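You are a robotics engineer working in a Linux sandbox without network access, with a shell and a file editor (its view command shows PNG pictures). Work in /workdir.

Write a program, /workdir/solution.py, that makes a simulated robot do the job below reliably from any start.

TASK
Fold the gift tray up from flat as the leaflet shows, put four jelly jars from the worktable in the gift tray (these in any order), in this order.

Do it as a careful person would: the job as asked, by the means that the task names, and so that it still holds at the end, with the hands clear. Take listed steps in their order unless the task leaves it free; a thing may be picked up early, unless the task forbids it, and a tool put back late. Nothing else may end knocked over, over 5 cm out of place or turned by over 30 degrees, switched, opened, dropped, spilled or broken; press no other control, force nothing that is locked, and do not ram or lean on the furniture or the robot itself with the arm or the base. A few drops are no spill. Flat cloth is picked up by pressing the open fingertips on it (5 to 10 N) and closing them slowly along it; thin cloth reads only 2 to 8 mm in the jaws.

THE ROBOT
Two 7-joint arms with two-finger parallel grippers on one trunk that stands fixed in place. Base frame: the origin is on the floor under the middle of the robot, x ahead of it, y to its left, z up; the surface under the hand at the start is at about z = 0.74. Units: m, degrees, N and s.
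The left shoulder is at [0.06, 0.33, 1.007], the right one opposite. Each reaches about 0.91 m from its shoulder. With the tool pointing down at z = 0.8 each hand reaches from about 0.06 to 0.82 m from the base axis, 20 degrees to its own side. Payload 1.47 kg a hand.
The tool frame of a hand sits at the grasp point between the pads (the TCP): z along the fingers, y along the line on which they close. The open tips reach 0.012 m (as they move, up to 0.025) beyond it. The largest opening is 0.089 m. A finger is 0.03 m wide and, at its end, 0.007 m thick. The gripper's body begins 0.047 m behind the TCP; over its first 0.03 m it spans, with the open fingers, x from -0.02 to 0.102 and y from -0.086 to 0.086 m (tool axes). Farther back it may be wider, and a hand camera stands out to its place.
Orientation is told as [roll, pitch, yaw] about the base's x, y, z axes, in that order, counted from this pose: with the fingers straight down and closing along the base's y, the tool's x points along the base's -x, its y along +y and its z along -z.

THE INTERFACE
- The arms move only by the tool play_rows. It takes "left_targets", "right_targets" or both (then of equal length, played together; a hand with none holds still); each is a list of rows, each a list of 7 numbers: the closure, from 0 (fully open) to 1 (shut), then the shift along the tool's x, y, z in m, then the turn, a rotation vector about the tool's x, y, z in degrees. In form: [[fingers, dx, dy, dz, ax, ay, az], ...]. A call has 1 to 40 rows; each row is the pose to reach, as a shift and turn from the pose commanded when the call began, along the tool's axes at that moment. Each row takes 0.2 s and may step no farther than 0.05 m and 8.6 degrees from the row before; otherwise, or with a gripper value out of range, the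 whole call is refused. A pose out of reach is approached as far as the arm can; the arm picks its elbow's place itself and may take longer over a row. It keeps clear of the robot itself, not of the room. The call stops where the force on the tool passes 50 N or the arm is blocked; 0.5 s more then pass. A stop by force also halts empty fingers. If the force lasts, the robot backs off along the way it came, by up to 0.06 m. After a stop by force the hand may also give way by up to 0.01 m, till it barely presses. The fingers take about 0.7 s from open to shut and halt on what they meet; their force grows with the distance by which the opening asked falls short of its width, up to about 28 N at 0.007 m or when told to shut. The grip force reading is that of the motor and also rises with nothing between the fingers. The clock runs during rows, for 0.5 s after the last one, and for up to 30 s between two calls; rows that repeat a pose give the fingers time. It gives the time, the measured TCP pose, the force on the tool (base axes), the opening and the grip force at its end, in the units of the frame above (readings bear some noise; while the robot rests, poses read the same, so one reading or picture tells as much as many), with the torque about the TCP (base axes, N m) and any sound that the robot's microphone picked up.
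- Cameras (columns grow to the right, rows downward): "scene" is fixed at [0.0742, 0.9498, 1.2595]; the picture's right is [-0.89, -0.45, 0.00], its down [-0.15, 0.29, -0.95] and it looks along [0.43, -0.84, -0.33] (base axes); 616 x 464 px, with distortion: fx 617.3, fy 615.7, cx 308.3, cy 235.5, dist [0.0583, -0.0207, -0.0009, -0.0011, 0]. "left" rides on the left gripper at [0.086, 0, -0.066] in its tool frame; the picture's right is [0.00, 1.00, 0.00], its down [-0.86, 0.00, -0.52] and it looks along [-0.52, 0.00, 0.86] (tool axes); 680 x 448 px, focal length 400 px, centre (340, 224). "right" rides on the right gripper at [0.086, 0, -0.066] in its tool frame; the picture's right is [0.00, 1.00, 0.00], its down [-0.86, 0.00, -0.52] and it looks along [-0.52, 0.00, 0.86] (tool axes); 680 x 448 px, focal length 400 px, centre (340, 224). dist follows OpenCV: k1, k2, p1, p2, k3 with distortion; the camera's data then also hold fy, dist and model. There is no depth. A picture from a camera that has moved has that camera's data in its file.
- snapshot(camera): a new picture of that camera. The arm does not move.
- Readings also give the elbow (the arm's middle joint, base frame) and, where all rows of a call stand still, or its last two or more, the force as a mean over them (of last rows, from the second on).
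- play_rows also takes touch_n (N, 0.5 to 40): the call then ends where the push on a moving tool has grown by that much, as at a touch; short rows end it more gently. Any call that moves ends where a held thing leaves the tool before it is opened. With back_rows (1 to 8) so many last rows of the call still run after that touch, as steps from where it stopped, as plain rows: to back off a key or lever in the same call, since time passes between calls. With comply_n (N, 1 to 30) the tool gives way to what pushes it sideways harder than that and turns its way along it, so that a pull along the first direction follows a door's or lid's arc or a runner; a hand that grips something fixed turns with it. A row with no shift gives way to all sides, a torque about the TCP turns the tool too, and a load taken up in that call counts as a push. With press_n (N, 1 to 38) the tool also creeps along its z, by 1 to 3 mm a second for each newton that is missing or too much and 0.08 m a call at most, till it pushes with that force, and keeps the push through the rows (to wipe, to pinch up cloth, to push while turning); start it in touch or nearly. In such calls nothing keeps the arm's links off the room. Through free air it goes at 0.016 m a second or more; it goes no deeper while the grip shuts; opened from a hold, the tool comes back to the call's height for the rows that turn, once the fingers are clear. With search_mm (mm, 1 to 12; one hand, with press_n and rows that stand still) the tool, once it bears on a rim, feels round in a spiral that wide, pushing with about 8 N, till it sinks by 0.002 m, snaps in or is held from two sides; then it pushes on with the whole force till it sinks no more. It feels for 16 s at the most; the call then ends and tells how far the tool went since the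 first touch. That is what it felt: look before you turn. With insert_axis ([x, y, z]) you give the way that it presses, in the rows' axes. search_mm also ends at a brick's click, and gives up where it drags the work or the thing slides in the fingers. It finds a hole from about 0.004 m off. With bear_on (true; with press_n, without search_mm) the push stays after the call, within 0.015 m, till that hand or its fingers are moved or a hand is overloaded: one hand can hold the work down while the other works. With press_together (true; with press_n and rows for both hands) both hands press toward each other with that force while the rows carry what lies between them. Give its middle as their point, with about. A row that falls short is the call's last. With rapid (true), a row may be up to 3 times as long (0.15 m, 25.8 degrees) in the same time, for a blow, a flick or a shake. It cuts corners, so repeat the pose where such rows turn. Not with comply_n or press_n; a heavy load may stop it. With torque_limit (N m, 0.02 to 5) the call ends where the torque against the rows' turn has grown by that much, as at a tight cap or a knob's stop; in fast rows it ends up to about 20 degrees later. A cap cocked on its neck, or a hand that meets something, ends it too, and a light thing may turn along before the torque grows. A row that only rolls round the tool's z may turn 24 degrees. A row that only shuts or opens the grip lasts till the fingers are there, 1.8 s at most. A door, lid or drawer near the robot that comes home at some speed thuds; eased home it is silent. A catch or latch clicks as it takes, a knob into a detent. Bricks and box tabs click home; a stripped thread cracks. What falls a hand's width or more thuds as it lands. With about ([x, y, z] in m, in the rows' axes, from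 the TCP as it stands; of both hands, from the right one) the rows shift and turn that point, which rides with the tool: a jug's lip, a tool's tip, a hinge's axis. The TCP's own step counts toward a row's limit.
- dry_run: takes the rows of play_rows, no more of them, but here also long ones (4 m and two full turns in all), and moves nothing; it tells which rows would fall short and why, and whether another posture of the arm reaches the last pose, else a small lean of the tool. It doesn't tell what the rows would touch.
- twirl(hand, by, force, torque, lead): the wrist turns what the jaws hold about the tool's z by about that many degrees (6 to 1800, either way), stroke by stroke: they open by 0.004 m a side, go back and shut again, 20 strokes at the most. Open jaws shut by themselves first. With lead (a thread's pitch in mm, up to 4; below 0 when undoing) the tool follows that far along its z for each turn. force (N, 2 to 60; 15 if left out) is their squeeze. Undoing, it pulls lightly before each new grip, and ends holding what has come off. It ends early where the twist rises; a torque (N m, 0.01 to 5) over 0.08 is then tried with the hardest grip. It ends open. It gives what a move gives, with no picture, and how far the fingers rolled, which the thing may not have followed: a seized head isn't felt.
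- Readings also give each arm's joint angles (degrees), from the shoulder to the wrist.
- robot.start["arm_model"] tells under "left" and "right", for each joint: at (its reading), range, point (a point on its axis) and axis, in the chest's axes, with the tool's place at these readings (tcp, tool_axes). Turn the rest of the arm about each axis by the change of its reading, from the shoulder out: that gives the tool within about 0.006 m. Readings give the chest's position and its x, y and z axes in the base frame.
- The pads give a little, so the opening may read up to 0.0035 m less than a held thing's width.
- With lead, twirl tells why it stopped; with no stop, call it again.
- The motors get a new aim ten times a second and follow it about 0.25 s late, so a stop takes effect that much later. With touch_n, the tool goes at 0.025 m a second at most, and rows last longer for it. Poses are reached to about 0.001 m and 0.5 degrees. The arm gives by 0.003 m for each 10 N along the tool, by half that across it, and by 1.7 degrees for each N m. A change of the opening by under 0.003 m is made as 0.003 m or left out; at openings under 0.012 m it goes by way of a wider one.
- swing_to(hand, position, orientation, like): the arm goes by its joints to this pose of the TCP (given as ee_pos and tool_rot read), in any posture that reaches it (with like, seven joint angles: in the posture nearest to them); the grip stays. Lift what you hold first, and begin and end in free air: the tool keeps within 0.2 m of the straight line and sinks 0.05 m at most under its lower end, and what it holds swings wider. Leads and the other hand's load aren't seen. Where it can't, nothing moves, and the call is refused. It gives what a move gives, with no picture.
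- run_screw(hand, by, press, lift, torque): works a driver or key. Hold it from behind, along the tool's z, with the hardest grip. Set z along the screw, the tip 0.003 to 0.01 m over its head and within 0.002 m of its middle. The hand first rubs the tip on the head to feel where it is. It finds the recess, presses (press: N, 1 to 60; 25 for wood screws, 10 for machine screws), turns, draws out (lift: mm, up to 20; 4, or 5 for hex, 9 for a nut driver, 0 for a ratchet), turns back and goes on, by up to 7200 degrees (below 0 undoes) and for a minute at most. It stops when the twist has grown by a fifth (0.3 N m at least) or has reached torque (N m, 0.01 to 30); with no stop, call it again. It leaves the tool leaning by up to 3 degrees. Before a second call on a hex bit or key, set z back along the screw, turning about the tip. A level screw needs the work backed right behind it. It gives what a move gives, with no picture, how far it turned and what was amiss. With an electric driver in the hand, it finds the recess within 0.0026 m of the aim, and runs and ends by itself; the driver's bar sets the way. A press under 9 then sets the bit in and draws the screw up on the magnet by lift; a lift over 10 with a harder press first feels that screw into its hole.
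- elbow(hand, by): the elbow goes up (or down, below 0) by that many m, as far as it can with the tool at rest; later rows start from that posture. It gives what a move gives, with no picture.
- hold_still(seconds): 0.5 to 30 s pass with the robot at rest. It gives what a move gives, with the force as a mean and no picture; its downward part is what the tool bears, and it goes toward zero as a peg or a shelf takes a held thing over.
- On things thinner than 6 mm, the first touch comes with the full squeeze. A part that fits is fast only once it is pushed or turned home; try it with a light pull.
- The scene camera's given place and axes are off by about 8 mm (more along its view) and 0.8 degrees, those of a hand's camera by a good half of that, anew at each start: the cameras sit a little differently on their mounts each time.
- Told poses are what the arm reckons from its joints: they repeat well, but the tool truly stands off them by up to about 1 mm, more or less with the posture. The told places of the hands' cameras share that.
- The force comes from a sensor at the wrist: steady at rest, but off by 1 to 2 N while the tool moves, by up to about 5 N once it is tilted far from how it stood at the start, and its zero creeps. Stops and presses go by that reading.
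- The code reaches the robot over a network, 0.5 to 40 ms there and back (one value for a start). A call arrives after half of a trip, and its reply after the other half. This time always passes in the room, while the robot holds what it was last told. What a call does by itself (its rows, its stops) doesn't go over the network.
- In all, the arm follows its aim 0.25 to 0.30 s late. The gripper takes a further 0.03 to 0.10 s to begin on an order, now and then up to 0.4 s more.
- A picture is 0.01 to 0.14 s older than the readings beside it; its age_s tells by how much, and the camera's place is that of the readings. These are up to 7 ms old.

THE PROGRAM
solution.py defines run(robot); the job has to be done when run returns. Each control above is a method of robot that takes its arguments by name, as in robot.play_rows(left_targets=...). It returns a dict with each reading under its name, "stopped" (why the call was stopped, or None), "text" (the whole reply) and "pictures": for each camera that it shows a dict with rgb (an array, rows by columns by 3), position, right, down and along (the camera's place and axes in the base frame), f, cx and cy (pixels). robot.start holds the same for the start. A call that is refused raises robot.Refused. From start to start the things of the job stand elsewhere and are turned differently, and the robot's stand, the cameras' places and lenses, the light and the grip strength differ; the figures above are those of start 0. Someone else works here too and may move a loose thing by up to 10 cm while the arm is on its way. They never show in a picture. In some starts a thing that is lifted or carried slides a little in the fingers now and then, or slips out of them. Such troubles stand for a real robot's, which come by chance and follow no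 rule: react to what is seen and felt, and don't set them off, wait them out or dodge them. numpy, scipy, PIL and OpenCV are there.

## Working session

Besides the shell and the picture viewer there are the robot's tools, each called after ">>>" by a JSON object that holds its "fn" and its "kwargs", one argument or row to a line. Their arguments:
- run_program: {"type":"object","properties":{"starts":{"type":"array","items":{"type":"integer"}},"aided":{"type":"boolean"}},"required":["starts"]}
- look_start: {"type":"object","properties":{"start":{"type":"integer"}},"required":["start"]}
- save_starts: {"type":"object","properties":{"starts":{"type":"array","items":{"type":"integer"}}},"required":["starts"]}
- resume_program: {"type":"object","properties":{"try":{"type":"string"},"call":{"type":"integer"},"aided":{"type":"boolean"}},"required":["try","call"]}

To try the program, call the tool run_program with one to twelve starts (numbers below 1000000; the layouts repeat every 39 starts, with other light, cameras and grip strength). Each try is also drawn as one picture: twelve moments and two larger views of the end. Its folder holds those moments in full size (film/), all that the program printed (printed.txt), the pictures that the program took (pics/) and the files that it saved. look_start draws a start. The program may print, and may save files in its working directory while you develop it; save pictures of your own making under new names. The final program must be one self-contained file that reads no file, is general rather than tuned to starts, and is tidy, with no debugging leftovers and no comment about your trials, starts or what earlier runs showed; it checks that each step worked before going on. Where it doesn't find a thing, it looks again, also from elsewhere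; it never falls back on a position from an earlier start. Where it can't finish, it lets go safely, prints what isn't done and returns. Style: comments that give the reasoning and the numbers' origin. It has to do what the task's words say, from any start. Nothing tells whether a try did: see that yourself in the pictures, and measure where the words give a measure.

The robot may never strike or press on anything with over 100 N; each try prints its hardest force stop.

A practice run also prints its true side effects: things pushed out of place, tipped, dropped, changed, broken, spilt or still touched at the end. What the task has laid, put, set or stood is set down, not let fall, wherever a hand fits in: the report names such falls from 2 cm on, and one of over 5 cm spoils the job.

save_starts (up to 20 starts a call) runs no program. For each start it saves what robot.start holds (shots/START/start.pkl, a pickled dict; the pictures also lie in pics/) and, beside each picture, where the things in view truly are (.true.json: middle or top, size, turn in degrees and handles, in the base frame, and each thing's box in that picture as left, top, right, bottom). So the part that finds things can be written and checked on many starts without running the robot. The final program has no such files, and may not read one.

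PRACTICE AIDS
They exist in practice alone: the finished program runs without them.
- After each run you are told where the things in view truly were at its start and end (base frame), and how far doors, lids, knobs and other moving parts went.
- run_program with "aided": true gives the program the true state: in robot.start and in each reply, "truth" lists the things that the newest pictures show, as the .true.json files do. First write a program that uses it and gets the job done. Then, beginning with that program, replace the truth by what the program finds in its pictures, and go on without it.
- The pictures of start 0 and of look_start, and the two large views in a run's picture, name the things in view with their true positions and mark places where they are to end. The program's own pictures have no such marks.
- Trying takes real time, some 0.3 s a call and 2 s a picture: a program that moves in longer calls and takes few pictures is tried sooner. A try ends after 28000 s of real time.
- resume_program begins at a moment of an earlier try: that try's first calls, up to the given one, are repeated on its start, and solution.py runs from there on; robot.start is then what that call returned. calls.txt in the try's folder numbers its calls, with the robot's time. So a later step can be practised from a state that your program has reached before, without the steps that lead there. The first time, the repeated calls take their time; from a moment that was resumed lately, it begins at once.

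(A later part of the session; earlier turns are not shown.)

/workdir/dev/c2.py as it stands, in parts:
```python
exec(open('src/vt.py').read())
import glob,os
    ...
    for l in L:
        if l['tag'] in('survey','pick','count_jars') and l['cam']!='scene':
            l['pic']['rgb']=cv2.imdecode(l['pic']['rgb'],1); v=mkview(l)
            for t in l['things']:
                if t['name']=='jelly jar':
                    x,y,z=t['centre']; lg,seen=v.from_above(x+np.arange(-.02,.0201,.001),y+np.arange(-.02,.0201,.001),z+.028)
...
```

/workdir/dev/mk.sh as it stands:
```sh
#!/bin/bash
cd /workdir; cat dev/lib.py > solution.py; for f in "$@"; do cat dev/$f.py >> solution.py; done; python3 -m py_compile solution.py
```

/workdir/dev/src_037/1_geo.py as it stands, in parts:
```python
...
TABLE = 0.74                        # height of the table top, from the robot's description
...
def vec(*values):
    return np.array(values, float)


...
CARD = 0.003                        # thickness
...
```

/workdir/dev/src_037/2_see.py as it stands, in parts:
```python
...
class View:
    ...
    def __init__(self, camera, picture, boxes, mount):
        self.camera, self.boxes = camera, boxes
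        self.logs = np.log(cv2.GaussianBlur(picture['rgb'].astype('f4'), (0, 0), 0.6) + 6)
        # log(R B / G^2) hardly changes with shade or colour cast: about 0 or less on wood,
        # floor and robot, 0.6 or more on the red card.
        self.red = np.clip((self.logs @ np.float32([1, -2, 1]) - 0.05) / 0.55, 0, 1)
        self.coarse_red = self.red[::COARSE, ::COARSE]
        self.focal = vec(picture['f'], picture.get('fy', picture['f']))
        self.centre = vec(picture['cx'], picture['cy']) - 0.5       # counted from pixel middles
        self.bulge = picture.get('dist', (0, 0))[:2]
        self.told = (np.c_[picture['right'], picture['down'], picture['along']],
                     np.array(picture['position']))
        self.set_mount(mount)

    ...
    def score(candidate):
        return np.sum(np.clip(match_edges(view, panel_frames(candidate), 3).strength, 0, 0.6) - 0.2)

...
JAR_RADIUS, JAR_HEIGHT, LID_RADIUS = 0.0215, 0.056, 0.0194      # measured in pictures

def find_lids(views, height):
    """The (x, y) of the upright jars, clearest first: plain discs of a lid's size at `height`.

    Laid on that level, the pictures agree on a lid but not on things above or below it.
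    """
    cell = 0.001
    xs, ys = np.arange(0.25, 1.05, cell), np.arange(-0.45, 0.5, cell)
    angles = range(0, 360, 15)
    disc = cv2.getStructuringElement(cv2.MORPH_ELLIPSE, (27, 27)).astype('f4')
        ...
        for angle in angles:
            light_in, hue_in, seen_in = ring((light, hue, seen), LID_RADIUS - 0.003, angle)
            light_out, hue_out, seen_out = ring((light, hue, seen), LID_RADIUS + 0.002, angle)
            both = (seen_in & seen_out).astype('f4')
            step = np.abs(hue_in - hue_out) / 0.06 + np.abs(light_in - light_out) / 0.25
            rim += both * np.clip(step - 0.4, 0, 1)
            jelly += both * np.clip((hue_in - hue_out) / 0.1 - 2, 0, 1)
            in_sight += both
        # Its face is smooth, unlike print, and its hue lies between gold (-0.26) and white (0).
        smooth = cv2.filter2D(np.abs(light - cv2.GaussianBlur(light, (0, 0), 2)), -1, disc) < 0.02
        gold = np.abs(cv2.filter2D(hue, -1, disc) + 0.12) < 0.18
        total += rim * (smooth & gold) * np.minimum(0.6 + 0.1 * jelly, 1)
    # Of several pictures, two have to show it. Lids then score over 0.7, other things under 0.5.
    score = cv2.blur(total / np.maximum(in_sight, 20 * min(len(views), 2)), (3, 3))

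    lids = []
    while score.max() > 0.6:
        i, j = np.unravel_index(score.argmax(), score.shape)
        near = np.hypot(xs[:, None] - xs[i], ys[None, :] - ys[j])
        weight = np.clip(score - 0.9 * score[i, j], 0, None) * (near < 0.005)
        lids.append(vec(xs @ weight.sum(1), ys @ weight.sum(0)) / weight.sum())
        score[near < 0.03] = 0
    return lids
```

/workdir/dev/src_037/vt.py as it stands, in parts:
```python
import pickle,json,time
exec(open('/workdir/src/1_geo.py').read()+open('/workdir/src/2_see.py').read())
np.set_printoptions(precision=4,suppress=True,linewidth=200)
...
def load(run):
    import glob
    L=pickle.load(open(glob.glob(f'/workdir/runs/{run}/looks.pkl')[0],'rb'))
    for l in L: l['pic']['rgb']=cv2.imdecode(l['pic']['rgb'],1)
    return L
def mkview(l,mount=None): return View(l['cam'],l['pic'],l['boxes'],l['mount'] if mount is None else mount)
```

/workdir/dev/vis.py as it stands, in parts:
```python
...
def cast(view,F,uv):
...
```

```bash
cd /workdir; python3 - <<'E'
def sub(f,a,b):
    s=open(f).read(); assert s.count(a)==1,(f,a,s.count(a)); open(f,'w').write(s.replace(a,b))
sub('src/2_see.py','''        # Its face is smooth, unlike print, and its hue lies between gold (-0.26) and white (0).
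''','''        # Its face is smooth, unlike print, and its hue lies between gold (-0.3) and white (0),
        # give or take a colour cast. The red card's is -0.6 or less.
''')
sub('src/2_see.py','+ 0.12) < 0.18','+ 0.14) < 0.3')
E
cat > dev/c3.py <<'E'
exec(open('src/vt.py').read())
src=open('src/2_see.py').read(); src=src[src.index('def find_lids'):].replace('> 0.6:','> 0.35:').replace('lids.append(vec(xs @ weight.sum(1), ys @ weight.sum(0)) / weight.sum())','lids.append((vec(xs @ weight.sum(1), ys @ weight.sum(0)) / weight.sum(),score[i,j]))'); exec(src)
import glob,sys
from multiprocessing import Pool
cv2.setNumThreads(1)
def one(a):
    d,pert=a; rng=np.random.default_rng(abs(hash(d))%1000); L=load(d[5:]); out=d[5:]
    gain=np.exp(rng.normal(0,.05,3)+rng.normal(0,.12)) if pert else np.ones(3); bl=rng.uniform(.3,1.)
    def mk(l):
        im=l['pic']['rgb']*gain
        if pert: im=cv2.GaussianBlur(im,(0,0),bl)+rng.normal(0,2,im.shape)
        l['pic']['rgb']=np.clip(im,0,255).astype('u1'); return mkview(l)
    for tag in ('survey','pick','count_jars'):
        S=[l for l in L if l['tag']==tag and l['cam']!='scene']; lo=9; hi=0; err=0
        for g in ([S[:3]] if tag=='survey' else [[l] for l in (S[:4] if tag=='pick' else S[-2:])]):
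            if not g: continue
            J=np.array([t['centre'] for l in g for t in l['things'] if t['name']=='jelly jar']).reshape(-1,3); J=J[(J[:,2]>.7695)==(tag=='count_jars')]
            if not len(J): continue
            F=find_lids([mk(l) for l in g],TABLE+JAR_HEIGHT+CARD*(tag=='count_jars'))
            if tag=='pick':
                c=g[0]['pic']['position']; J=J[[np.linalg.norm(J[:,:2]-c[:2],axis=1).argmin()]]
            for j in J:
                m=[(s,np.linalg.norm(p-j[:2])) for p,s in F if np.linalg.norm(p-j[:2])<.012] or [(0,0)]; lo=min(lo,m[0][0]); err=max(err,m[0][1])
            T=g[0]['truth']
            hi=max([hi]+[s for p,s in F if np.linalg.norm(J[:,:2]-p,axis=1).min()>.012 and tag!='pick' and (tag=='survey' or abs(p[0]-T['x'])<.066 and abs(p[1]-T['y'])<.108)])
        out+=' | %s %.2f f%.2f e%.1f'%(tag[:2],lo,hi,err*1e3)
    return out+' g%s'%np.round(gain,2)
D=[d for d in sorted(glob.glob('runs/037*'))]
with Pool(2) as p: print('\n'.join(p.map(one,[(d,int(sys.argv[1])) for d in D])))
E
time python3 dev/c3.py 1
```

```text
037_start1 | su 0.55 f0.36 e2.1 | pi 0.64 f0.00 e1.9 | co 0.99 f0.00 e2.2 g[1.25 1.23 1.32]
037_start17 | su 0.79 f0.45 e2.6 | pi 0.44 f0.00 e1.4 | co 1.00 f0.00 e1.7 g[1.   1.14 1.06]
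037_start19 | su 0.88 f0.47 e2.0 | pi 1.00 f0.00 e1.0 | co 1.00 f0.00 e1.2 g[0.92 0.81 0.84]
037_start2 | su 0.77 f0.46 e1.9 | pi 1.00 f0.00 e1.2 | co 1.00 f0.00 e1.6 g[0.85 0.89 0.93]
037_start26 | su 0.72 f0.43 e3.3 | pi 1.00 f0.00 e1.6 | co 1.00 f0.00 e2.5 g[1.09 0.96 1.05]
037_start31 | su 0.90 f0.42 e2.5 | pi 0.43 f0.00 e2.4 | co 1.00 f0.00 e2.0 g[1.07 1.13 1.08]
037_start33 | su 0.77 f0.43 e3.3 | pi 0.54 f0.00 e2.0 | co 1.00 f0.00 e1.4 g[1.37 1.39 1.33]
037_start36 | su 0.90 f0.42 e1.9 | pi 1.00 f0.00 e0.6 | co 1.00 f0.00 e2.1 g[0.77 0.86 0.77]
037_start4 | su 0.00 f0.46 e2.9 | pi 0.00 f0.00 e2.1 | co 0.94 f0.48 e1.3 g[1.18 1.32 1.3 ]
037_start5 | su 0.78 f0.49 e5.0 | pi 1.00 f0.00 e2.1 | co 1.00 f0.00 e2.4 g[1.12 1.14 1.21]
037_start6 | su 0.80 f0.43 e2.1 | pi 1.00 f0.00 e0.7 | co 1.00 f0.00 e0.7 g[0.86 0.8  0.86]
037_start9 | su 0.90 f0.47 e2.9 | pi 1.00 f0.00 e1.2 | co 1.00 f0.00 e2.2 g[1.05 0.92 0.96]
real	0m39.969s
user	1m10.627s
sys	0m4.093s
```

```bash
cd /workdir && ls && wc -l src/*.py && cat src/mk.sh && ls runs | tail -20
```

```text
__pycache__
dev
pics
runs
shots
solution.py
src
start0
  168 src/1_geo.py
  331 src/2_see.py
  222 src/3_arms.py
  434 src/4_job.py
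  153 src/5_jars.py
   75 src/dbg.py
    4 src/raw.py
    5 src/raw2.py
   10 src/res.py
   20 src/resume.py
   13 src/t_lid.py
   13 src/t_start.py
   27 src/vt.py
   14 src/x1.py
 1489 total
#!/bin/bash
cd /workdir; cat src/1_geo.py src/2_see.py src/3_arms.py src/4_job.py src/5_jars.py > solution.py; for f in "$@"; do cat src/$f.py >> solution.py; done; python3 -m py_compile solution.py
036_start21
036_start3
036_start33
036_start34
036_start36
036_start4
036_start5
036_start7
037_start1
037_start17
037_start19
037_start2
037_start26
037_start31
037_start33
037_start36
037_start4
037_start5
037_start6
037_start9
```

```bash
cd /workdir && cat src/1_geo.py && cat src/2_see.py
```

```text
"""Folds the flat gift tray up and stands the four jelly jars in it.

A flat card can't be pinched off a bare top, so the blank is slid part way over the
table's front edge, where a finger gets under its panels. One hand holds the base down
while the other bends the long walls and the ears well past square (card springs back),
raises each end wall, rolls it over the ears and presses its tabs home. Then the tray is
slid back and the jars are set in. Every step is checked in the hand cameras' pictures.

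Units are m, degrees and N. The tray's frame has its origin on the table under the middle
of the base, X across the tray (away from the robot), Y along it (to the left) and Z up.
"""
from collections import namedtuple
from itertools import product

import cv2
import numpy as np
from scipy.ndimage import map_coordinates
from scipy.optimize import least_squares
from scipy.spatial.transform import Rotation

TABLE = 0.74                        # height of the table top, from the robot's description
SIDE = {'left': 1, 'right': -1}     # sign of y on each hand's side
OTHER = {'left': 'right', 'right': 'left'}
FRONT, BACK = -1, 1                 # sign of X at each long wall
EX, EY, EZ = np.eye(3)


class Unfinished(Exception):
    """A step can't be completed; the message says which."""


# ------------------------------------------------------------------------- geometry

def vec(*values):
    return np.array(values, float)


def cos_sin(degrees):
    return np.cos(np.radians(degrees)), np.sin(np.radians(degrees))


def rotation(rotvec):
    """The matrix of a rotation vector in radians."""
    return cv2.Rodrigues(np.asarray(rotvec, float))[0]


def about(axis, degrees):
    return rotation(np.radians(degrees) * axis)


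def upright(yaw):
    """Tool axes with the fingers straight down; at yaw 0 the camera is on the robot's side."""
    return about(EZ, yaw) @ np.diag([-1.0, 1.0, -1.0])


# ---------------------------------------------------------------------- the gripper

OPEN = 0.0888           # largest opening
HALF_FINGER = 0.015     # half a finger's width, along the tool's x

Pose = namedtuple('Pose', 'place axes opening', defaults=(None, None, None))


def shifted(pose, shift):
    return pose._replace(place=pose.place + shift)


def tip_length(opening):
    """How far the tips reach beyond the TCP: 0.012 open, 0.025 shut, on links of 0.055."""
    return np.sqrt(0.055 ** 2 - (opening / 2 - 0.0085) ** 2) - 0.0298


def hand_boxes(place, axes, opening):
    """Boxes round a hand's fingers, links and body: what it hides in a picture."""
    half, tip = opening / 2, tip_length(opening)
    corners = [((-0.045, -0.06, -0.3), (0.045, 0.06, -0.047))]
    for side in (-1, 1):
        inner = side * (half - 0.002)
        corners.append(((-0.017, inner, -0.02), (0.017, side * (half + 0.014), tip + 0.002)))
        corners.append(((-0.018, inner, -0.06), (0.018, side * (half + 0.04), tip - 0.04)))
    return [(axes, place, np.minimum(a, b), np.maximum(a, b)) for a, b in corners]


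# ------------------------------------------------------------------------- the blank
# Sizes of the flat blank, measured in the hand cameras' pictures to about 0.5 mm.

CARD = 0.003                        # thickness
WALL_HINGE, WALL_EDGE = 0.0664, 0.1197                  # |X| of a long wall
EAR_HINGE = 0.105                                       # |Y| where an ear begins
END_HINGE, TOP_HINGE, INNER_HINGE, END_EDGE = 0.108, 0.1614, 0.168, 0.2185   # |Y| of an end
END_HALF_WIDTH = 0.0607                                 # |X| of the inner wall's free edge
SLOT_X, SLOT_Y = (0.0215, 0.0477), (0.0994, 0.1038)     # the four slots for the tabs
END_PANELS = ('outer', 'top', 'inner')


class Panel:
    """A flat piece of the blank, hinged on its parent and reaching out along `outward`."""

    def __init__(self, parent, hinge, outward, outline, creases, slots=()):
        self.parent, self.hinge = parent, vec(*hinge, CARD / 2)
        self.axis = vec(outward[1], -outward[0], 0)
        start = np.array(outline, float)
        end = np.roll(start, -1, 0)
        self.outline = np.c_[start, np.full(len(start), CARD / 2)]
        # The panel as a solid: the planes round it. Faces and creases are red, cuts are not.
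        normals = (end - start)[:, ::-1] * (1, -1) / np.linalg.norm(end - start, axis=1)[:, None]
        normals *= np.sign(np.sum(normals * (start - start.mean(0)), 1))[:, None]
        self.normals = np.r_[[EZ, -EZ], np.c_[normals, np.zeros(len(start))]]
        self.offsets = np.r_[CARD, 0, np.sum(normals * start, 1)]
        self.red = np.array([1, 1] + [k in creases for k in range(len(start))])
        # Points every 4 mm along its edges, each with the edge's direction.
        edges = [(a, b, z) for a, b in zip(start, end) for z in (0, CARD)]
        edges += [(a, b, CARD) for slot in slots for a, b in zip(slot, np.roll(slot, -1, 0))]
        samples = []
        for a, b, z in edges:
            length = np.linalg.norm(b - a)
            for t in np.linspace(0, 1, 2 + max(1, int(length / 0.004)))[1:-1]:
                samples.append([*(a + (b - a) * t), z, *(b - a) / length, 0])
        self.samples = np.array(samples)


def blank_panels():
    """The blank's panels by name, parents first. A name holds the signs of its X and Y."""
    square = np.array([(1, -1), (1, 1), (-1, 1), (-1, -1)])
    slot = np.array([(SLOT_X[i], SLOT_Y[j]) for i, j in ((0, 0), (1, 0), (1, 1), (0, 1))])
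    panels = {'base': Panel(None, (0, 0), (0, 0), square * (WALL_HINGE, END_HINGE),
                            (0, 1, 2, 3), [slot * signs for signs in square])}
    wall = np.array([(WALL_HINGE, 0.106), (WALL_HINGE, -0.106),
                     (WALL_EDGE, -0.106), (WALL_EDGE, 0.106)])
    ear = np.array([(0.068, EAR_HINGE), (0.1176, EAR_HINGE), (0.1144, 0.1436),
                    (0.1016, 0.1669), (0.072, 0.1669), (0.068, 0.1614)])
    for sx in (FRONT, BACK):
        panels['wall', sx] = Panel('base', (sx * WALL_HINGE, 0), (sx, 0), wall * (sx, 1), (0, 1, 3))
        for sy in (-1, 1):
            panels['ear', sx, sy] = Panel(('wall', sx), (0, sy * EAR_HINGE), (0, sy),
                                          ear * (sx, sy), (0,))
    for sy in (-1, 1):
        parent = 'base'
        for name, near, far, wide, narrow, creases in (
                ('outer', END_HINGE, TOP_HINGE, 0.0678, 0.0678, (0, 2)),
                ('top', TOP_HINGE, INNER_HINGE, 0.0637, 0.0637, (0, 2)),
                ('inner', INNER_HINGE, END_EDGE, 0.0636, END_HALF_WIDTH, (0,))):
            outline = np.array([(-wide, near), (wide, near), (narrow, far), (-narrow, far)])
            panels[name, sy] = Panel(parent, (0, sy * near), (0, sy), outline * (1, sy), creases)
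            parent = (name, sy)
    return panels


PANELS = blank_panels()
HINGES = [name for name in PANELS if name != 'base']
# The angles in the finished tray: the tabs draw each inner wall, and with it the top, down a little.
FOLDED = {name: {'top': 93.5, 'inner': 86}.get(name[0], 89.5) for name in HINGES}


def panel_frames(state):
    """Each panel's axes and origin in the room, for a state of the tray.

    A state holds the tray's 'x', 'y' and 'turn', and the hinges' angles (0 flat, 90 folded).
    A panel whose angle is missing is left out, with all that hangs on it.
    """
    frames = {'base': (about(EZ, state['turn']), vec(state['x'], state['y'], TABLE))}
    for name, panel in PANELS.items():
        if name in state and panel.parent in frames:
            axes, origin = frames[panel.parent]
            fold = about(panel.axis, state[name])
            frames[name] = axes @ fold, origin + axes @ (panel.hinge - fold @ panel.hinge)
    return frames


# --------------------------------------------------------------------------- seeing

COARSE = 4      # pixels per cell where only outlines matter


class View:
    """A picture with its camera. `boxes` stand for the hands at the time it was taken."""

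    def __init__(self, camera, picture, boxes, mount):
        self.camera, self.boxes = camera, boxes
        self.logs = np.log(cv2.GaussianBlur(picture['rgb'].astype('f4'), (0, 0), 0.6) + 6)
        # log(R B / G^2) hardly changes with shade or colour cast: about 0 or less on wood,
        # floor and robot, 0.6 or more on the red card.
        self.red = np.clip((self.logs @ np.float32([1, -2, 1]) - 0.05) / 0.55, 0, 1)
        self.coarse_red = self.red[::COARSE, ::COARSE]
        self.focal = vec(picture['f'], picture.get('fy', picture['f']))
        self.centre = vec(picture['cx'], picture['cy']) - 0.5       # counted from pixel middles
        self.bulge = picture.get('dist', (0, 0))[:2]
        self.told = (np.c_[picture['right'], picture['down'], picture['along']],
                     np.array(picture['position']))
        self.set_mount(mount)

    def set_mount(self, mount):
        """Corrects the told camera by a shift and a rotation vector in its own axes."""
        axes, place = self.told
        self.axes, self.place = axes @ rotation(mount[3:]), place + axes @ mount[:3]

    def project(self, points):
        """The pixels and depths of points in the room."""
        local = (points - self.place) @ self.axes
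        depth = np.maximum(local[..., 2:], 1e-3)
        slope = local[..., :2] / depth
        r2 = np.minimum(np.sum(slope ** 2, -1, keepdims=True), 1)
        slope = slope * (1 + self.bulge[0] * r2 + self.bulge[1] * r2 ** 2)
        return slope * self.focal + self.centre, depth[..., 0]

    def rays(self, pixels):
        return np.c_[(pixels - self.centre) / self.focal, np.ones(len(pixels))] @ self.axes.T

    def inside(self, pixels, margin=3):
        far = vec(*self.red.shape[::-1]) - 1 - margin
        return np.all((pixels > margin) & (pixels < far), -1)

    def hand_depth(self, rays):
        """The depth at which each ray meets a hand, else infinity."""
        planes = np.r_[np.eye(3), -np.eye(3)]
        return np.min([enter(axes.T @ (self.place - origin), rays @ axes, planes, np.r_[high, -low])[0]
                       for axes, origin, low, high in self.boxes], 0)

    def from_above(self, xs, ys, z):
        """The log colours on the level plane at z, indexed [x, y], and where it is in sight."""
        points = np.stack(np.broadcast_arrays(xs[:, None], ys[None, :], z), -1)
        pixels = self.project(points)[0].astype('f4')
        free = cv2.remap(self.free_of_hands().astype('u1'), pixels / COARSE, None, cv2.INTER_NEAREST)
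        return cv2.remap(self.logs, pixels, None, cv2.INTER_LINEAR), self.inside(pixels) & (free > 0)

    def coarse_pixels(self):
        rows, columns = np.mgrid[:self.red.shape[0]:COARSE, :self.red.shape[1]:COARSE]
        return np.c_[columns.ravel(), rows.ravel()]

    def free_of_hands(self):
        """Which of the coarse pixels no hand hides."""
        return np.isinf(self.hand_depth(self.rays(self.coarse_pixels()))).reshape(self.coarse_red.shape)


def enter(origin, rays, normals, offsets):
    """Where rays enter a convex solid (infinity if they miss), and through which plane."""
    closing = rays @ normals.T
    closing[np.abs(closing) < 1e-12] = 1e-12
    depth = (offsets - normals @ origin) / closing
    entries = np.where(closing < 0, depth, -np.inf)
    entry, leave = entries.max(1), np.where(closing > 0, depth, np.inf).min(1)
    return np.where((entry > 0) & (entry < leave), entry, np.inf), entries.argmax(1)


def render(view, frames, pixels):
    """What the model shows at these pixels (1 red, 0 not red, -1 unknown), and its depth."""
    rays = view.rays(pixels)
    nearest = view.hand_depth(rays)
    shown = np.where(np.isinf(nearest), 0, -1)
    for name, (axes, origin) in frames.items():
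        panel = PANELS[name]
        eye, local = axes.T @ (view.place - origin), rays @ axes
        depth, plane = enter(eye, local, panel.normals, panel.offsets)
        hit = depth < nearest
        red = panel.red[plane[hit]]
        if name == 'base':
            x, y, _ = (eye + local[hit] * depth[hit, None]).T
            for sy in (-1, 1):
                # The table shows through the slots, till the end stands upright and its tabs fill them.
                if ('outer', sy) not in frames or frames['outer', sy][0][2, 2] > 0.2:
                    red = red * ~((np.digitize(np.abs(x), SLOT_X) == 1) & (np.digitize(sy * y, SLOT_Y) == 1))
        grazing = np.abs(np.sum(local[hit] * panel.normals[plane[hit]], 1)) < 0.05      # mirrors the room
        nearest[hit], shown[hit] = depth[hit], np.where(grazing, -1, red)
    return shown, nearest


def edge_samples(frames):
    """The points along all the panels' edges, and the edges' directions, in the room."""
    parts = [(PANELS[name].samples, axes, origin) for name, (axes, origin) in frames.items()]
    return (np.concatenate([s[:, :3] @ axes.T + origin for s, axes, origin in parts]),
            np.concatenate([s[:, 3:] @ axes.T for s, axes, _ in parts]))


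Matches = namedtuple('Matches', 'index pixels normals strength')


def match_edges(view, frames, reach):
    """Pairs the model's visible borders of red with steps in the picture within `reach` pixels."""
    points, along = edge_samples(frames)
    pixels, depth = view.project(points)
    run = view.project(points + 0.001 * along)[0] - pixels
    length = np.linalg.norm(run, axis=1)
    end_on = length < 0.3 * view.focal[0] * 0.001 / depth
    index = np.flatnonzero(view.inside(pixels) & (depth > 0.03) & ~end_on)
    pixels, normals = pixels[index], run[index, ::-1] * (1, -1) / length[index, None]
    # An edge counts if nothing hides it, and if each side of it is at least 2.5 pixels wide.
    sides = [pixels + offset * normals for offset in (0, 1.2, -1.2, 2.5, -2.5)]
    shown, nearest = render(view, frames, np.concatenate(sides))
    _, one, two, beyond_one, beyond_two = np.split(shown, 5)
    border = ((one + two == 1) & (one == beyond_one) & (two == beyond_two)
              & (nearest[:len(index)] > depth[index] - 0.002))
    index, pixels, normals = index[border], pixels[border], (normals * (one - two)[:, None])[border]

    # Redness across each border, every half pixel; the step is taken over 2 pixels a side.
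    across = np.arange(-reach - 2, reach + 2.1, 0.5)
    probes = pixels[:, None] + across[:, None] * normals[:, None]
    red = map_coordinates(view.red, [probes[..., 1], probes[..., 0]], order=1, mode='nearest')
    across = across[4:-4]
    step = sum(red[:, 4 + k:][:, :len(across)] - red[:, 4 - k:][:, :len(across)]
               for k in (1, 2, 3, 4)) / 4
    peak = (step[:, 1:-1] >= step[:, :-2]) & (step[:, 1:-1] > step[:, 2:])
    worth = peak * np.clip(step[:, 1:-1], 0, 0.6) * (1 - 0.4 * np.abs(across[1:-1]) / reach)
    rows, best = np.arange(len(index)), 1 + worth.argmax(1)
    before, top, after = (step[rows, best + k] for k in (-1, 0, 1))
    fine = np.clip((before - after) / np.minimum(before - 2 * top + after, -1e-6), -1, 1) / 4
    return Matches(index, pixels + (across[best] + fine)[:, None] * normals, normals,
                   top * peak[rows, best - 1])


CLEAR_STEP = 0.3    # half of what a border of the red card gives


def agreement(view, state, reach=2.5):
    """The share of the model's visible borders that the picture confirms, and their number."""
    found = match_edges(view, panel_frames(state), reach).strength > CLEAR_STEP
    return found.sum() / max(len(found), 1), found.sum()


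def mismatch(view, state):
    """The area in which the picture and the model differ, as a share of what is red in either."""
    shown = render(view, panel_frames(state), view.coarse_pixels())[0]
    red, shown = view.coarse_red.ravel()[shown >= 0] > 0.5, shown[shown >= 0] == 1
    return np.sum(red != shown) / max(np.sum(red | shown), 1)


def fit_edges(views, state, free, mounts=None, reaches=(12, 6, 3)):
    """Fits the state to the pictures' edges. `free` gives each unknown with its uncertainty.

    With `mounts` (camera: correction) the cameras' mounts are fitted as well, in place.
    """
    state, cameras = dict(state), list(mounts or ())
    start = np.r_[[state[key] for key in free], [m for camera in cameras for m in mounts[camera]]]
    # A hand camera sits off its told place by about 5 mm and half a degree.
    spread = np.r_[list(free.values()), ([0.005] * 3 + [0.009] * 3) * len(cameras)]

    def apply(change):
        values = start + change * spread
        state.update(zip(free, values))
        for camera, mount in zip(cameras, values[len(free):].reshape(-1, 6)):
            mounts[camera] = mount
            for view in views:
                if view.camera == camera:
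                    view.set_mount(mount)
        return panel_frames(state)

    def misses(change, matches, soft):
        points = edge_samples(apply(change))[0]
        miss = np.concatenate([
            np.sum((view.project(points[m.index])[0] - m.pixels) * m.normals, 1)[m.strength > CLEAR_STEP]
            for view, m in zip(views, matches)])
        return np.r_[np.sign(miss) * soft * np.sqrt(np.log1p((miss / soft) ** 2)), change]

    change = np.zeros(len(start))
    for reach in reaches:
        frames = apply(change)
        matches = [match_edges(view, frames, reach) for view in views]
        change = least_squares(misses, change, args=(matches, max(0.6, reach / 5)), method='lm',
                               x_scale=1.0, max_nfev=15 * (len(start) + 1)).x
    apply(change)
    return state


POSE_SPREAD = {'x': 0.02, 'y': 0.02, 'turn': 5}      # how far off a foreseen place may be


def measure_tray(view, state, scans=()):
    """Fits the tray to a picture, starting from the state that is foreseen.

    Each of `scans` gives angles to try for hinges that are searched together. The tray's place
    is then taken from the other panels; the foreseen angles stand if they fit better.
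    """
    def score(candidate):
        return np.sum(np.clip(match_edges(view, panel_frames(candidate), 3).strength, 0, 0.6) - 0.2)

    def fit(scans):
        found = {key: value for key, value in state.items() if not any(key in scan for scan in scans)}
        found = fit_edges([view], found, POSE_SPREAD, reaches=(16, 8, 4))
        for scan in scans:
            found = max(({**found, **dict(zip(scan, angles))} for angles in product(*scan.values())), key=score)
        bent = {hinge: 3 for hinge in HINGES if found[hinge]}
        return fit_edges([view], found, {**POSE_SPREAD, **bent}, reaches=(5, 3))

    return min(fit(()), fit(scans), key=lambda found: mismatch(view, found)) if scans else fit(())


def search_tray(views, state):
    """Finds the tray anywhere on the table, by laying the model's outline over the red."""
    evidence = [(2 * view.coarse_red - 1) * view.free_of_hands() for view in views]
    frames = panel_frames({**state, 'x': 0, 'y': 0, 'turn': 0})
    outlines = [PANELS[name].outline @ axes.T + origin for name, (axes, origin) in frames.items()]
    corners, cuts = np.concatenate(outlines), np.cumsum([len(o) for o in outlines])[:-1]

    def cover(pose):
        total, points = 0, corners @ about(EZ, pose[2]).T + (pose[0], pose[1], 0)
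        for view, votes in zip(views, evidence):
            pixels, depth = view.project(points)
            if depth.min() > 0.02:
                mask = np.zeros(votes.shape, 'u1')
                for outline in np.split(np.round(pixels * 16 / COARSE).astype('i4'), cuts):
                    cv2.fillConvexPoly(mask, outline, 1, shift=4)
                total += votes[mask > 0].sum()
        return total

    # The grid spans what the hands can reach; its steps are a third of the tray's width.
    grid = [vec(x, y, turn) for x in np.arange(0.3, 0.8, 0.04) for y in np.arange(-0.32, 0.36, 0.04)
            for turn in range(-80, 90, 20)]
    pose, steps = max(grid, key=cover), np.diag([0.02, 0.02, 8])
    while steps[0, 0] > 0.001:
        better = max([pose, *(pose + steps), *(pose - steps)], key=cover)
        if better is pose:
            steps = steps / 2
        pose = better
    return {**state, 'x': pose[0], 'y': pose[1], 'turn': pose[2]}


def table_edge_points(view):
    """Points (x, y) at which dark floor gives way to bright wood, one for each 4 mm of y.

    The camera must be over the table, so that the table's front face is out of sight.
    """
    xs, ys = np.arange(0.15, view.place[0], 0.001), np.arange(-0.55, 0.45, 0.004)
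    logs, seen = view.from_above(xs, ys, TABLE)
    usable = seen & (logs @ (1, -2, 1) < 0.35)
    points, band = [], 15       # a band of 15 mm on each side rules out thin bright lines
    for y, column, free in zip(ys, logs.transpose(1, 0, 2), usable.T):
        sums = np.cumsum(np.c_[column, free], 0)
        means = (sums[band:] - sums[:-band]) / band
        floor, wood = means[:-band], means[band:]
        # The wood is yellow (R over 1.3 B) and over twice as bright as the floor.
        rise = (wood[:, 1] - floor[:, 1]) * (wood[:, 3] + floor[:, 3] == 2) * (wood[:, 0] - wood[:, 2] > 0.25)
        if len(rise) and rise.max() > 0.6:
            near = band + rise.argmax() + np.arange(-4, 5)
            slope = np.clip(np.diff(np.exp(column[near, 1])), 0, None) ** 2 + 1e-9
            points.append(((xs[near[1:]] - 0.0005) @ slope / slope.sum(), y))
    return np.reshape(points, (-1, 2))


def find_table_edge(views):
    """The table's front edge as (x at y = 0, turn), or None if less than 12 cm of it show."""
    x, y = np.concatenate([table_edge_points(view) for view in views]).T
    lines = [np.polyfit(y[[i, j]], x[[i, j]], 1) for i in range(0, len(y), 6)
             for j in range(0, len(y), 6) if y[j] - y[i] > 0.08]
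    votes = [np.abs(np.polyval(line, y) - x) < 0.003 for line in lines if abs(line[0]) < 0.3]
    on_line = max(votes, key=np.sum, default=[])
    if np.sum(on_line) < 30:
        return None
    slope, x0 = np.polyfit(y[on_line], x[on_line], 1)
    return x0, -np.degrees(np.arctan(slope))


JAR_RADIUS, JAR_HEIGHT, LID_RADIUS = 0.0215, 0.056, 0.0194      # measured in pictures


def find_lids(views, height):
    """The (x, y) of the upright jars, clearest first: plain discs of a lid's size at `height`.

    Laid on that level, the pictures agree on a lid but not on things above or below it.
    """
    cell = 0.001
    xs, ys = np.arange(0.25, 1.05, cell), np.arange(-0.45, 0.5, cell)
    angles = range(0, 360, 15)
    disc = cv2.getStructuringElement(cv2.MORPH_ELLIPSE, (27, 27)).astype('f4')
    disc /= disc.sum()

    def ring(layers, radius, angle):
        dx, dy = np.round(vec(*cos_sin(angle)) * radius / cell).astype(int)
        return [np.roll(layer, (-dx, -dy), (0, 1)) for layer in layers]

    total = in_sight = 0
    for view in views:
        logs, seen = view.from_above(xs, ys, height)
        light, hue = logs[..., 1], logs[..., 1] - logs[..., 0]
        # A lid mirrors the room, so it may be lighter or darker than the wood; but its rim is a
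        # step all round, and along part of it the much redder jelly shows.
        rim = jelly = 0
        for angle in angles:
            light_in, hue_in, seen_in = ring((light, hue, seen), LID_RADIUS - 0.003, angle)
            light_out, hue_out, seen_out = ring((light, hue, seen), LID_RADIUS + 0.002, angle)
            both = (seen_in & seen_out).astype('f4')
            step = np.abs(hue_in - hue_out) / 0.06 + np.abs(light_in - light_out) / 0.25
            rim += both * np.clip(step - 0.4, 0, 1)
            jelly += both * np.clip((hue_in - hue_out) / 0.1 - 2, 0, 1)
            in_sight += both
        # Its face is smooth, unlike print, and its hue lies between gold (-0.3) and white (0),
        # give or take a colour cast. The red card's is -0.6 or less.
        smooth = cv2.filter2D(np.abs(light - cv2.GaussianBlur(light, (0, 0), 2)), -1, disc) < 0.02
        gold = np.abs(cv2.filter2D(hue, -1, disc) + 0.14) < 0.3
        total += rim * (smooth & gold) * np.minimum(0.6 + 0.1 * jelly, 1)
    # Of several pictures, two have to show it. Lids then score over 0.7, other things under 0.5.
    score = cv2.blur(total / np.maximum(in_sight, 20 * min(len(views), 2)), (3, 3))

    lids = []
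    while score.max() > 0.6:
        i, j = np.unravel_index(score.argmax(), score.shape)
        near = np.hypot(xs[:, None] - xs[i], ys[None, :] - ys[j])
        weight = np.clip(score - 0.9 * score[i, j], 0, None) * (near < 0.005)
        lids.append(vec(xs @ weight.sum(1), ys @ weight.sum(0)) / weight.sum())
        score[near < 0.03] = 0
    return lids
```

```bash
cd /workdir && cat src/3_arms.py && cat src/5_jars.py
```

```text
# --------------------------------------------------------------------------- moving

STILL = (Pose(),) * 3       # rows that leave a hand where it is
OUTER, INNER = 1, -1        # of two fingers astride an end wall
SHOULDER = vec(0.06, 0.33, 1.007)   # the left one, from the robot's description


class Arms:
    """Moves the hands through poses in the room's frame. A pose's empty fields stay as they are."""

    def __init__(self, robot):
        self.robot, self.readings = robot, robot.start
        self.clicks = 0     # heard so far
        self.aim = {hand: Pose(*self.pose(hand), min(self.opening(hand), OPEN)) for hand in SIDE}

    def pose(self, hand):
        turn = Rotation.from_euler('xyz', self.readings[hand + '_tool_rot'], degrees=True)
        return np.array(self.readings[hand + '_ee_pos']), turn.as_matrix() @ upright(0)

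    def opening(self, hand):
        return self.readings[hand + '_opening']

    def force(self, hand):
        return np.array(self.readings[hand + '_ft_force'])

    def boxes(self):
        return [box for hand in SIDE for box in hand_boxes(*self.pose(hand), self.opening(hand))]

    def call(self, control, **arguments):
        """Calls one of the robot's controls, and keeps its readings and what was heard."""
        reply = getattr(self.robot, control)(**arguments)
        self.clicks += str(reply.get('heard')).count('click')
        if control != 'snapshot':
            self.readings = reply
        return reply

    def wait(self, seconds):
        self.call('hold_still', seconds=seconds)

    def move(self, hand, *way, step=0.04, turn=8, **options):
        """Goes through the poses in straight rows. Tells whether it got to the end."""
        poses, last = [], self.aim[hand]
        for goal in way:
            goal = Pose(*(old if new is None else new for new, old in zip(goal, last)))
            shift = goal.place - last.place
            twist = Rotation.from_matrix(last.axes.T @ goal.axes).as_rotvec()
            count = 1 + int(max(np.linalg.norm(shift) / step, np.degrees(np.linalg.norm(twist)) / turn))
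            poses += [Pose(last.place + shift * t, last.axes @ rotation(twist * t), goal.opening)
                      for t in np.linspace(0, 1, count + 1)[1:]]
            last = goal
        for first in range(0, len(poses), 40):
            batch, (place, axes, _) = poses[first:first + 40], self.aim[hand]
            rows = [[max(0, 1 - pose.opening / OPEN), *axes.T @ (pose.place - place),
                     *Rotation.from_matrix(axes.T @ pose.axes).as_rotvec(degrees=True)]
                    for pose in batch]
            reply = self.call('play_rows', **{hand + '_targets': np.array(rows).tolist()}, **options)
            self.aim[hand] = batch[-1]
            # The reply has a line that begins "left hand ..." when a row fell short.
            short = reply['stopped'] or any(key.startswith(hand + ' hand') for key in reply)
            if short or 'press_n' in options:
                self.take_stock(hand)
            if 'left the tool' in str(reply['stopped']):
                # Card that springs off the fingers stops the arm like a lost load; the way is still free.
                nearest = np.argmin([np.linalg.norm(pose.place - self.aim[hand].place) for pose in batch])
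                return self.move(hand, *poses[first + nearest:], step=step, turn=turn, **options)
            if short:
                return False
        return True

    def take_stock(self, hand):
        """Counts further rows from where the hand is read to be."""
        self.aim[hand] = Pose(*self.pose(hand), self.aim[hand].opening)

    def travel(self, hand, *way, **options):
        """A move through free air. Rows are relative, so it ends by clearing what errors add up."""
        arrived = self.move(hand, *way, Pose(), **options)
        self.take_stock(hand)
        return arrived

    def straighten(self, hand):
        """Undoes the twist that the upper arm gathers over many moves. The hand stays in place."""
        joints = self.readings[hand + '_joint angles']
        if abs(joints[2]) > 12:
            like = [joints[0] + joints[2], joints[1], 0, joints[3], 0, *joints[5:]]
            try:
                self.call('swing_to', hand=hand, position=self.readings[hand + '_ee_pos'],
                          orientation=self.readings[hand + '_tool_rot'], like=like)
            except self.robot.Refused:
                return      # a twisted arm still works, only with less room to spare
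            self.take_stock(hand)

    def rise(self, hand, height):
        """Lifts the fingertips straight up to this height over the table, if they are lower."""
        aim = self.aim[hand]
        climb = TABLE + height + tip_length(aim.opening) - aim.place[2]
        if climb > 0.002:
            self.travel(hand, shifted(aim, climb * EZ))

    def ease_off(self, hand):
        """Ends a press. 35 N bend the arm by about 12 mm, so this leaves the tips 2 cm clear."""
        self.travel(hand, shifted(self.aim[hand], 0.035 * EZ), step=0.012)


def sweep(path, start, end, step=6):
    """The poses along path(angle), from just after `start` to `end`."""
    return [path(angle) for angle in np.linspace(start, end, 2 + int(abs(end - start) / step))[1:]]


class Tray:
    """What is known of the tray, and poses of a hand in the tray's frame."""

    def __init__(self):
        self.state = dict.fromkeys(['x', 'y', 'turn', *HINGES], 0.0)

    @property
    def axes(self):
        return about(EZ, self.state['turn'])

    @property
    def origin(self):
        return vec(self.state['x'], self.state['y'], TABLE)

    def to_room(self, point):
        return self.origin + self.axes @ point

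    def from_room(self, point):
        return self.axes.T @ (point - self.origin)

    def tip(self, point, axes, opening=0.0, offset=(0, 0, 0)):
        """The pose that puts the fingertips' middle, plus `offset` in tool axes, at the point."""
        axes = self.axes @ axes
        return Pose(self.to_room(point) - axes @ (tip_length(opening) * EZ + offset), axes, opening)

    def under_flap(self, hinge, outward, length, angle, lean, facing):
        """The shut fingers' narrow side against the underside of a flap raised by `angle`.

        The flap's edge rides 14 mm up the finger while the finger is the steeper of the
        two; after that the finger's corner bears on the flap, 14 mm from the edge.
        """
        cos, sin = cos_sin(angle)
        along, under = cos * outward + sin * EZ, sin * outward - cos * EZ
        axes = about(np.cross(EZ, outward), lean) @ facing
        point = hinge + CARD / 2 * (EZ + under) + length * along
        point += 0.014 * (axes[:, 2] if angle < 90 - lean else -along)
        return self.tip(point, axes, offset=-HALF_FINGER * np.sign(facing[:, 0] @ outward) * EX)

    def behind_ear(self, sx, sy, angle):
        """The shut fingers, upright, against the outer face of an ear turned in by `angle`."""
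        cos, sin = cos_sin(self.state['wall', sx])
        wall_up, inward = vec(sx * cos, 0, sin), vec(-sx * sin, 0, cos)
        cos, sin = cos_sin(angle)
        along, behind = cos * sy * EY + sin * inward, sin * sy * EY - cos * inward
        # The fingers' section is the pads (30 x 13 mm) crossed with their backs (16 x 25 mm).
        thickness = max(np.abs(behind[:2]) @ half for half in ((0.015, 0.0065), (0.008, 0.0125)))
        point = (vec(sx * WALL_HINGE, sy * EAR_HINGE, CARD / 2) + 0.035 * wall_up
                 + 0.047 * along + (thickness + CARD / 2) * behind)
        return self.tip(vec(*point[:2], 0.02), upright(0))

    def pad(self, which, sy, x, out, z, lean, opening, up_the_pad=0.0):
        """The tip of the OUTER or INNER finger's pad at `out` along the tray's end sy.

        The jaws close along the tray and the hand leans outward by `lean`.
        """
        axes = about(np.cross(EZ, sy * EY), lean) @ upright(0)
        return self.tip(vec(x, sy * out, z), axes, opening, (0, which * sy * opening / 2, -up_the_pad))

    def under_end(self, sy, x_start, angle):
        """The outer pad under an end's strip: it raises the strip, then past 92 bends its top.

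        The open pad, leaning by 45 degrees, is a ramp under the strip's overhanging corner.
        Once it is clear of the table the hand moves to the middle and stands up a little.
        """
        lean = np.interp(angle, (0, 90), (45, 25))
        x = np.interp(angle, (20, 45), (x_start, 0))
        opening = np.interp(angle, (30, 80), (OPEN, 0.05))
        cos, sin = cos_sin(angle)
        if angle <= 92:
            # As in under_flap, the edge rides 12 mm up the pad till the strip is the steeper.
            up_the_pad = np.interp(angle + lean, (87, 93), (0.012, 0))
            out, z, length = END_HINGE, CARD / 2, 0.097 + up_the_pad
        else:
            # The outer wall stands against the ears, and its top edge is the hinge now.
            up_the_pad, out, z, length = 0, END_HINGE - 0.001, CARD / 2 + TOP_HINGE - END_HINGE, 0.044
        return self.pad(OUTER, sy, x, out + length * cos + CARD / 2 * sin,
                        z + length * sin - CARD / 2 * cos, lean, opening, up_the_pad)


def leaning(heading, lean):
    """Tool axes with the fingers pointing `lean` ahead of straight down, and the camera on top."""
    return about(EZ, heading) @ about(EY, -lean) @ upright(180)


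def stretch(hand, place, axes):
    """The distance from shoulder to wrist, which lies 0.247 behind the TCP and 0.076 to the arm's side."""
    _, _, along = span = axes.T @ (place - SHOULDER * (1, SIDE[hand], 1)) - 0.247 * EZ
    return np.hypot(along, np.hypot(*span[:2]) - 0.076)


def plan_grasp(jar, others, failed):
    """The hand, heading and lean with which to take a jar that stands among the others.

    It shuns plans like those that have `failed`. Costs are counted in m of room for the fingers.
    """
    def cost(plan):
        hand, heading, lean = plan
        # Below the lids the fingers take 66 x 88 mm; more than 8 mm of room is of no use.
        gap = 0.008
        for other in others:
            ahead, aside, _ = about(EZ, -heading) @ vec(*(other - jar), 0)
            gap = min(gap, np.hypot(max(abs(ahead + 0.008) - 0.033, 0), max(abs(aside) - 0.044, 0)) - JAR_RADIUS)
        # The arm is straight at 0.644, and leaning keeps the wrist back.
        too_far = max(0, stretch(hand, vec(*jar, TABLE + JAR_HEIGHT), leaning(heading, lean)) - 0.62)
        if hand == 'left':
            awkward = 1e-4 * abs(heading + 5) + 2e-4 * (lean - 28)
        else:   # the table's right side is crowded, so this wrist is kept to the left and back
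            awkward = 0.003 + 2e-4 * abs(heading + 25) + 1e-4 * abs(lean - 40)
        again = sum(0.004 for used, before in failed if used == hand and abs(before - heading) < 12)
        return too_far + awkward + again - gap

    # At a lean of 28 degrees the camera looks straight down; beyond 52 the wrist nears the other lids.
    return min(product(SIDE, range(-50, 41, 5), range(28, 53, 4)), key=cost)
    # ---- filling

    def in_tray(self, jar):
        x, y, _ = np.abs(self.tray.from_room(vec(*jar, TABLE)))
        return x < WALL_HINGE and y < END_HINGE

    def survey(self):
        """The jars that stand on the table and are still needed, the nearest first."""
        self.park('right')
        self.arms.rise('left', 0.12)
        # The hand stays short of the leaflets, and leans so that its camera looks 17 degrees ahead.
        for ahead, ys in ((0.2, (0.15, 0.03, -0.09)), (0.12, (-0.11, 0.0, 0.17, 0.28)), (0.22, (0.26, 0.1, -0.05))):
            views = []
            for y in ys:
                self.arms.travel('left', Pose(vec(self.edge[0] + ahead, y, TABLE + 0.25), leaning(0, 48), OPEN))
                views.append(self.view('left'))
            jars = [jar for jar in find_lids(views, TABLE + JAR_HEIGHT) if not self.in_tray(jar)]
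            if jars:
                return sorted(jars[:len(SPOTS) - len(self.placed)], key=lambda jar: jar[0])
        raise Unfinished('no other upright jar is to be seen')

    def spot_tray(self, hand):
        """Measures the folded tray from where the hand is. Gives the view, or None if it isn't there."""
        view = self.view(hand)
        state = fit_edges([view], {**self.tray.state, **FOLDED}, POSE_SPREAD, reaches=(20, 10, 5))
        share, count = agreement(view, state, 5)
        if share < 0.7 or count < 40:
            return None
        self.tray.state = state
        return view

    def look_into_tray(self, hand):
        """A view from straight over the folded tray, which is searched for if it has been moved."""
        self.arms.rise(hand, 0.1)
        for height in (0.2, 0.24, 0.18, 0.28):
            self.arms.travel(hand, Pose(self.tray.to_room(vec(-0.04, 0, height)), leaning(0, 28)))
            if view := self.spot_tray(hand):
                return view
            self.search()
        raise Unfinished('the tray is not to be made out')

    def count_jars(self, hand):
        """Notes where jars stand in the tray."""
        self.arms.rise(hand, 0.12)
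        self.arms.move(hand, Pose(opening=OPEN))
        lids = find_lids([self.look_into_tray(hand)], TABLE + CARD + JAR_HEIGHT)
        self.placed = [self.tray.from_room(vec(*jar, TABLE))[:2] for jar in lids if self.in_tray(jar)]

    def has_jar(self, hand):
        """The pads give by up to 3.5 mm, so a jar reads 0.039 to 0.043, or 0.035 by its lid."""
        return self.arms.aim[hand].opening == 0 and 0.033 < self.arms.opening(hand) < 0.047

    def pick(self, hand, jar, heading, lean):
        """Takes a jar and lifts it over the tray's walls. False if it is gone or has slipped out."""
        arms = self.arms
        # From here the camera sees the lid from straight above, clear of the fingers.
        over = vec(*(jar - 0.03 * vec(*cos_sin(heading))), TABLE + GRIP_HEIGHT + 0.09)
        # The hand goes straight ahead to it, as leaflets stand close beside the jars.
        entry = vec(self.edge[0] + 0.1, jar[1], TABLE + 0.2)
        arms.travel(hand, Pose(entry, leaning(0, 28), JAR_OPENING), Pose(over, leaning(heading, lean)))
        seen = [lid for lid in find_lids([self.view(hand)], TABLE + JAR_HEIGHT) if np.linalg.norm(lid - jar) < 0.015]
        if seen:
            place = vec(*seen[0], TABLE + GRIP_HEIGHT)
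            if arms.travel(hand, Pose(place + 0.045 * EZ)) and arms.move(hand, Pose(place), touch_n=6):
                arms.move(hand, Pose(opening=0.0), Pose())
            if self.has_jar(hand):
                arms.move(hand, Pose(place + CARRY * EZ), Pose(), step=0.02)
        return self.has_jar(hand)

    def lower(self, hand):
        """Lowers a jar till it touches. True if it then stands on the table or the tray's base."""
        arms = self.arms
        arms.move(hand, Pose(vec(*arms.aim[hand].place[:2], TABLE + GRIP_HEIGHT - 0.006)), touch_n=5)
        # It may have slid down in the fingers a little; a wall or another jar is 53 mm higher.
        return arms.pose(hand)[0][2] < TABLE + GRIP_HEIGHT + 0.028

    def release(self, hand):
        self.arms.move(hand, Pose(opening=JAR_OPENING), Pose())
        self.arms.rise(hand, 0.12)

    def set_in(self, hand, lean):
        """Stands the jar on the free spot, after a look whether the tray is still there."""
        arms, tray = self.arms, self.tray
        # The first spot that is free; failing that, the one farthest from the jars that are in.
        spot = max(SPOTS, key=lambda spot: min([0.046] + [np.linalg.norm(spot - jar) for jar in self.placed]))

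        def over(x):
            return Pose(tray.to_room(vec(x, spot[1], GRIP_HEIGHT + CARRY)), leaning(tray.state['turn'], lean))

        for _ in range(4):
            # The more the hand leans, the farther back it has to be to see the tray past the jar.
            arms.travel(hand, over(-0.02 - 0.002 * (lean - 28)))
            if not self.has_jar(hand):
                return
            if not self.spot_tray(hand):
                self.look_into_tray(hand)
            arms.travel(hand, over(spot[0]))
            if not self.has_jar(hand) or self.lower(hand) or not self.has_jar(hand):
                return
            arms.move(hand, over(spot[0]))
        raise Unfinished('a jar finds no place in the tray')

    def fill(self):
        """Stands the jars in the tray one by one, and counts them after each."""
        hand, loose, failed = 'left', [], []
        self.count_jars(hand)
        for _ in range(16):
            if len(self.placed) >= len(SPOTS):
                return
            if not loose:
                hand, loose = 'left', self.survey()
            jar, before = loose.pop(0), len(self.placed)
            idle, (hand, heading, lean) = hand, plan_grasp(jar, loose, failed)
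            if idle != hand:
                self.park(idle)
            carried = self.pick(hand, jar, heading, lean)
            if carried:
                self.set_in(hand, lean)
            self.release(hand)
            if carried:
                self.count_jars(hand)
            if len(self.placed) > before:
                failed = []
            else:       # it was moved, couldn't be reached or has slipped out, so look afresh
                loose, failed = [], failed + [(hand, heading)]
        raise Unfinished('a jar can not be brought into the tray')

    def withdraw(self):
        """Sets down what is held, lets go of the tray and takes both hands clear."""
        self.let_go()
        for hand in SIDE:
            if self.has_jar(hand):
                self.lower(hand)
                self.release(hand)
        for hand in SIDE:
            self.park(hand)


def run(robot):
    job = Job(robot)
    steps = {'bring the blank to the edge': job.prepare,
             'fold the long walls up': job.fold_walls,
             'fold the ears in': job.fold_ears,
             'roll the ends over and lock them': job.fold_ends,
             'slide the tray back': job.slide_back,
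             'put the jars in': job.fill}
    try:
        for name in list(steps):
            steps[name]()
            del steps[name]
    except (Unfinished, robot.Refused) as trouble:
        print(f'Stopped: {trouble}. Not done: {"; ".join(steps)}. Jars in the tray: {len(job.placed)} of 4.')
    job.withdraw()
```

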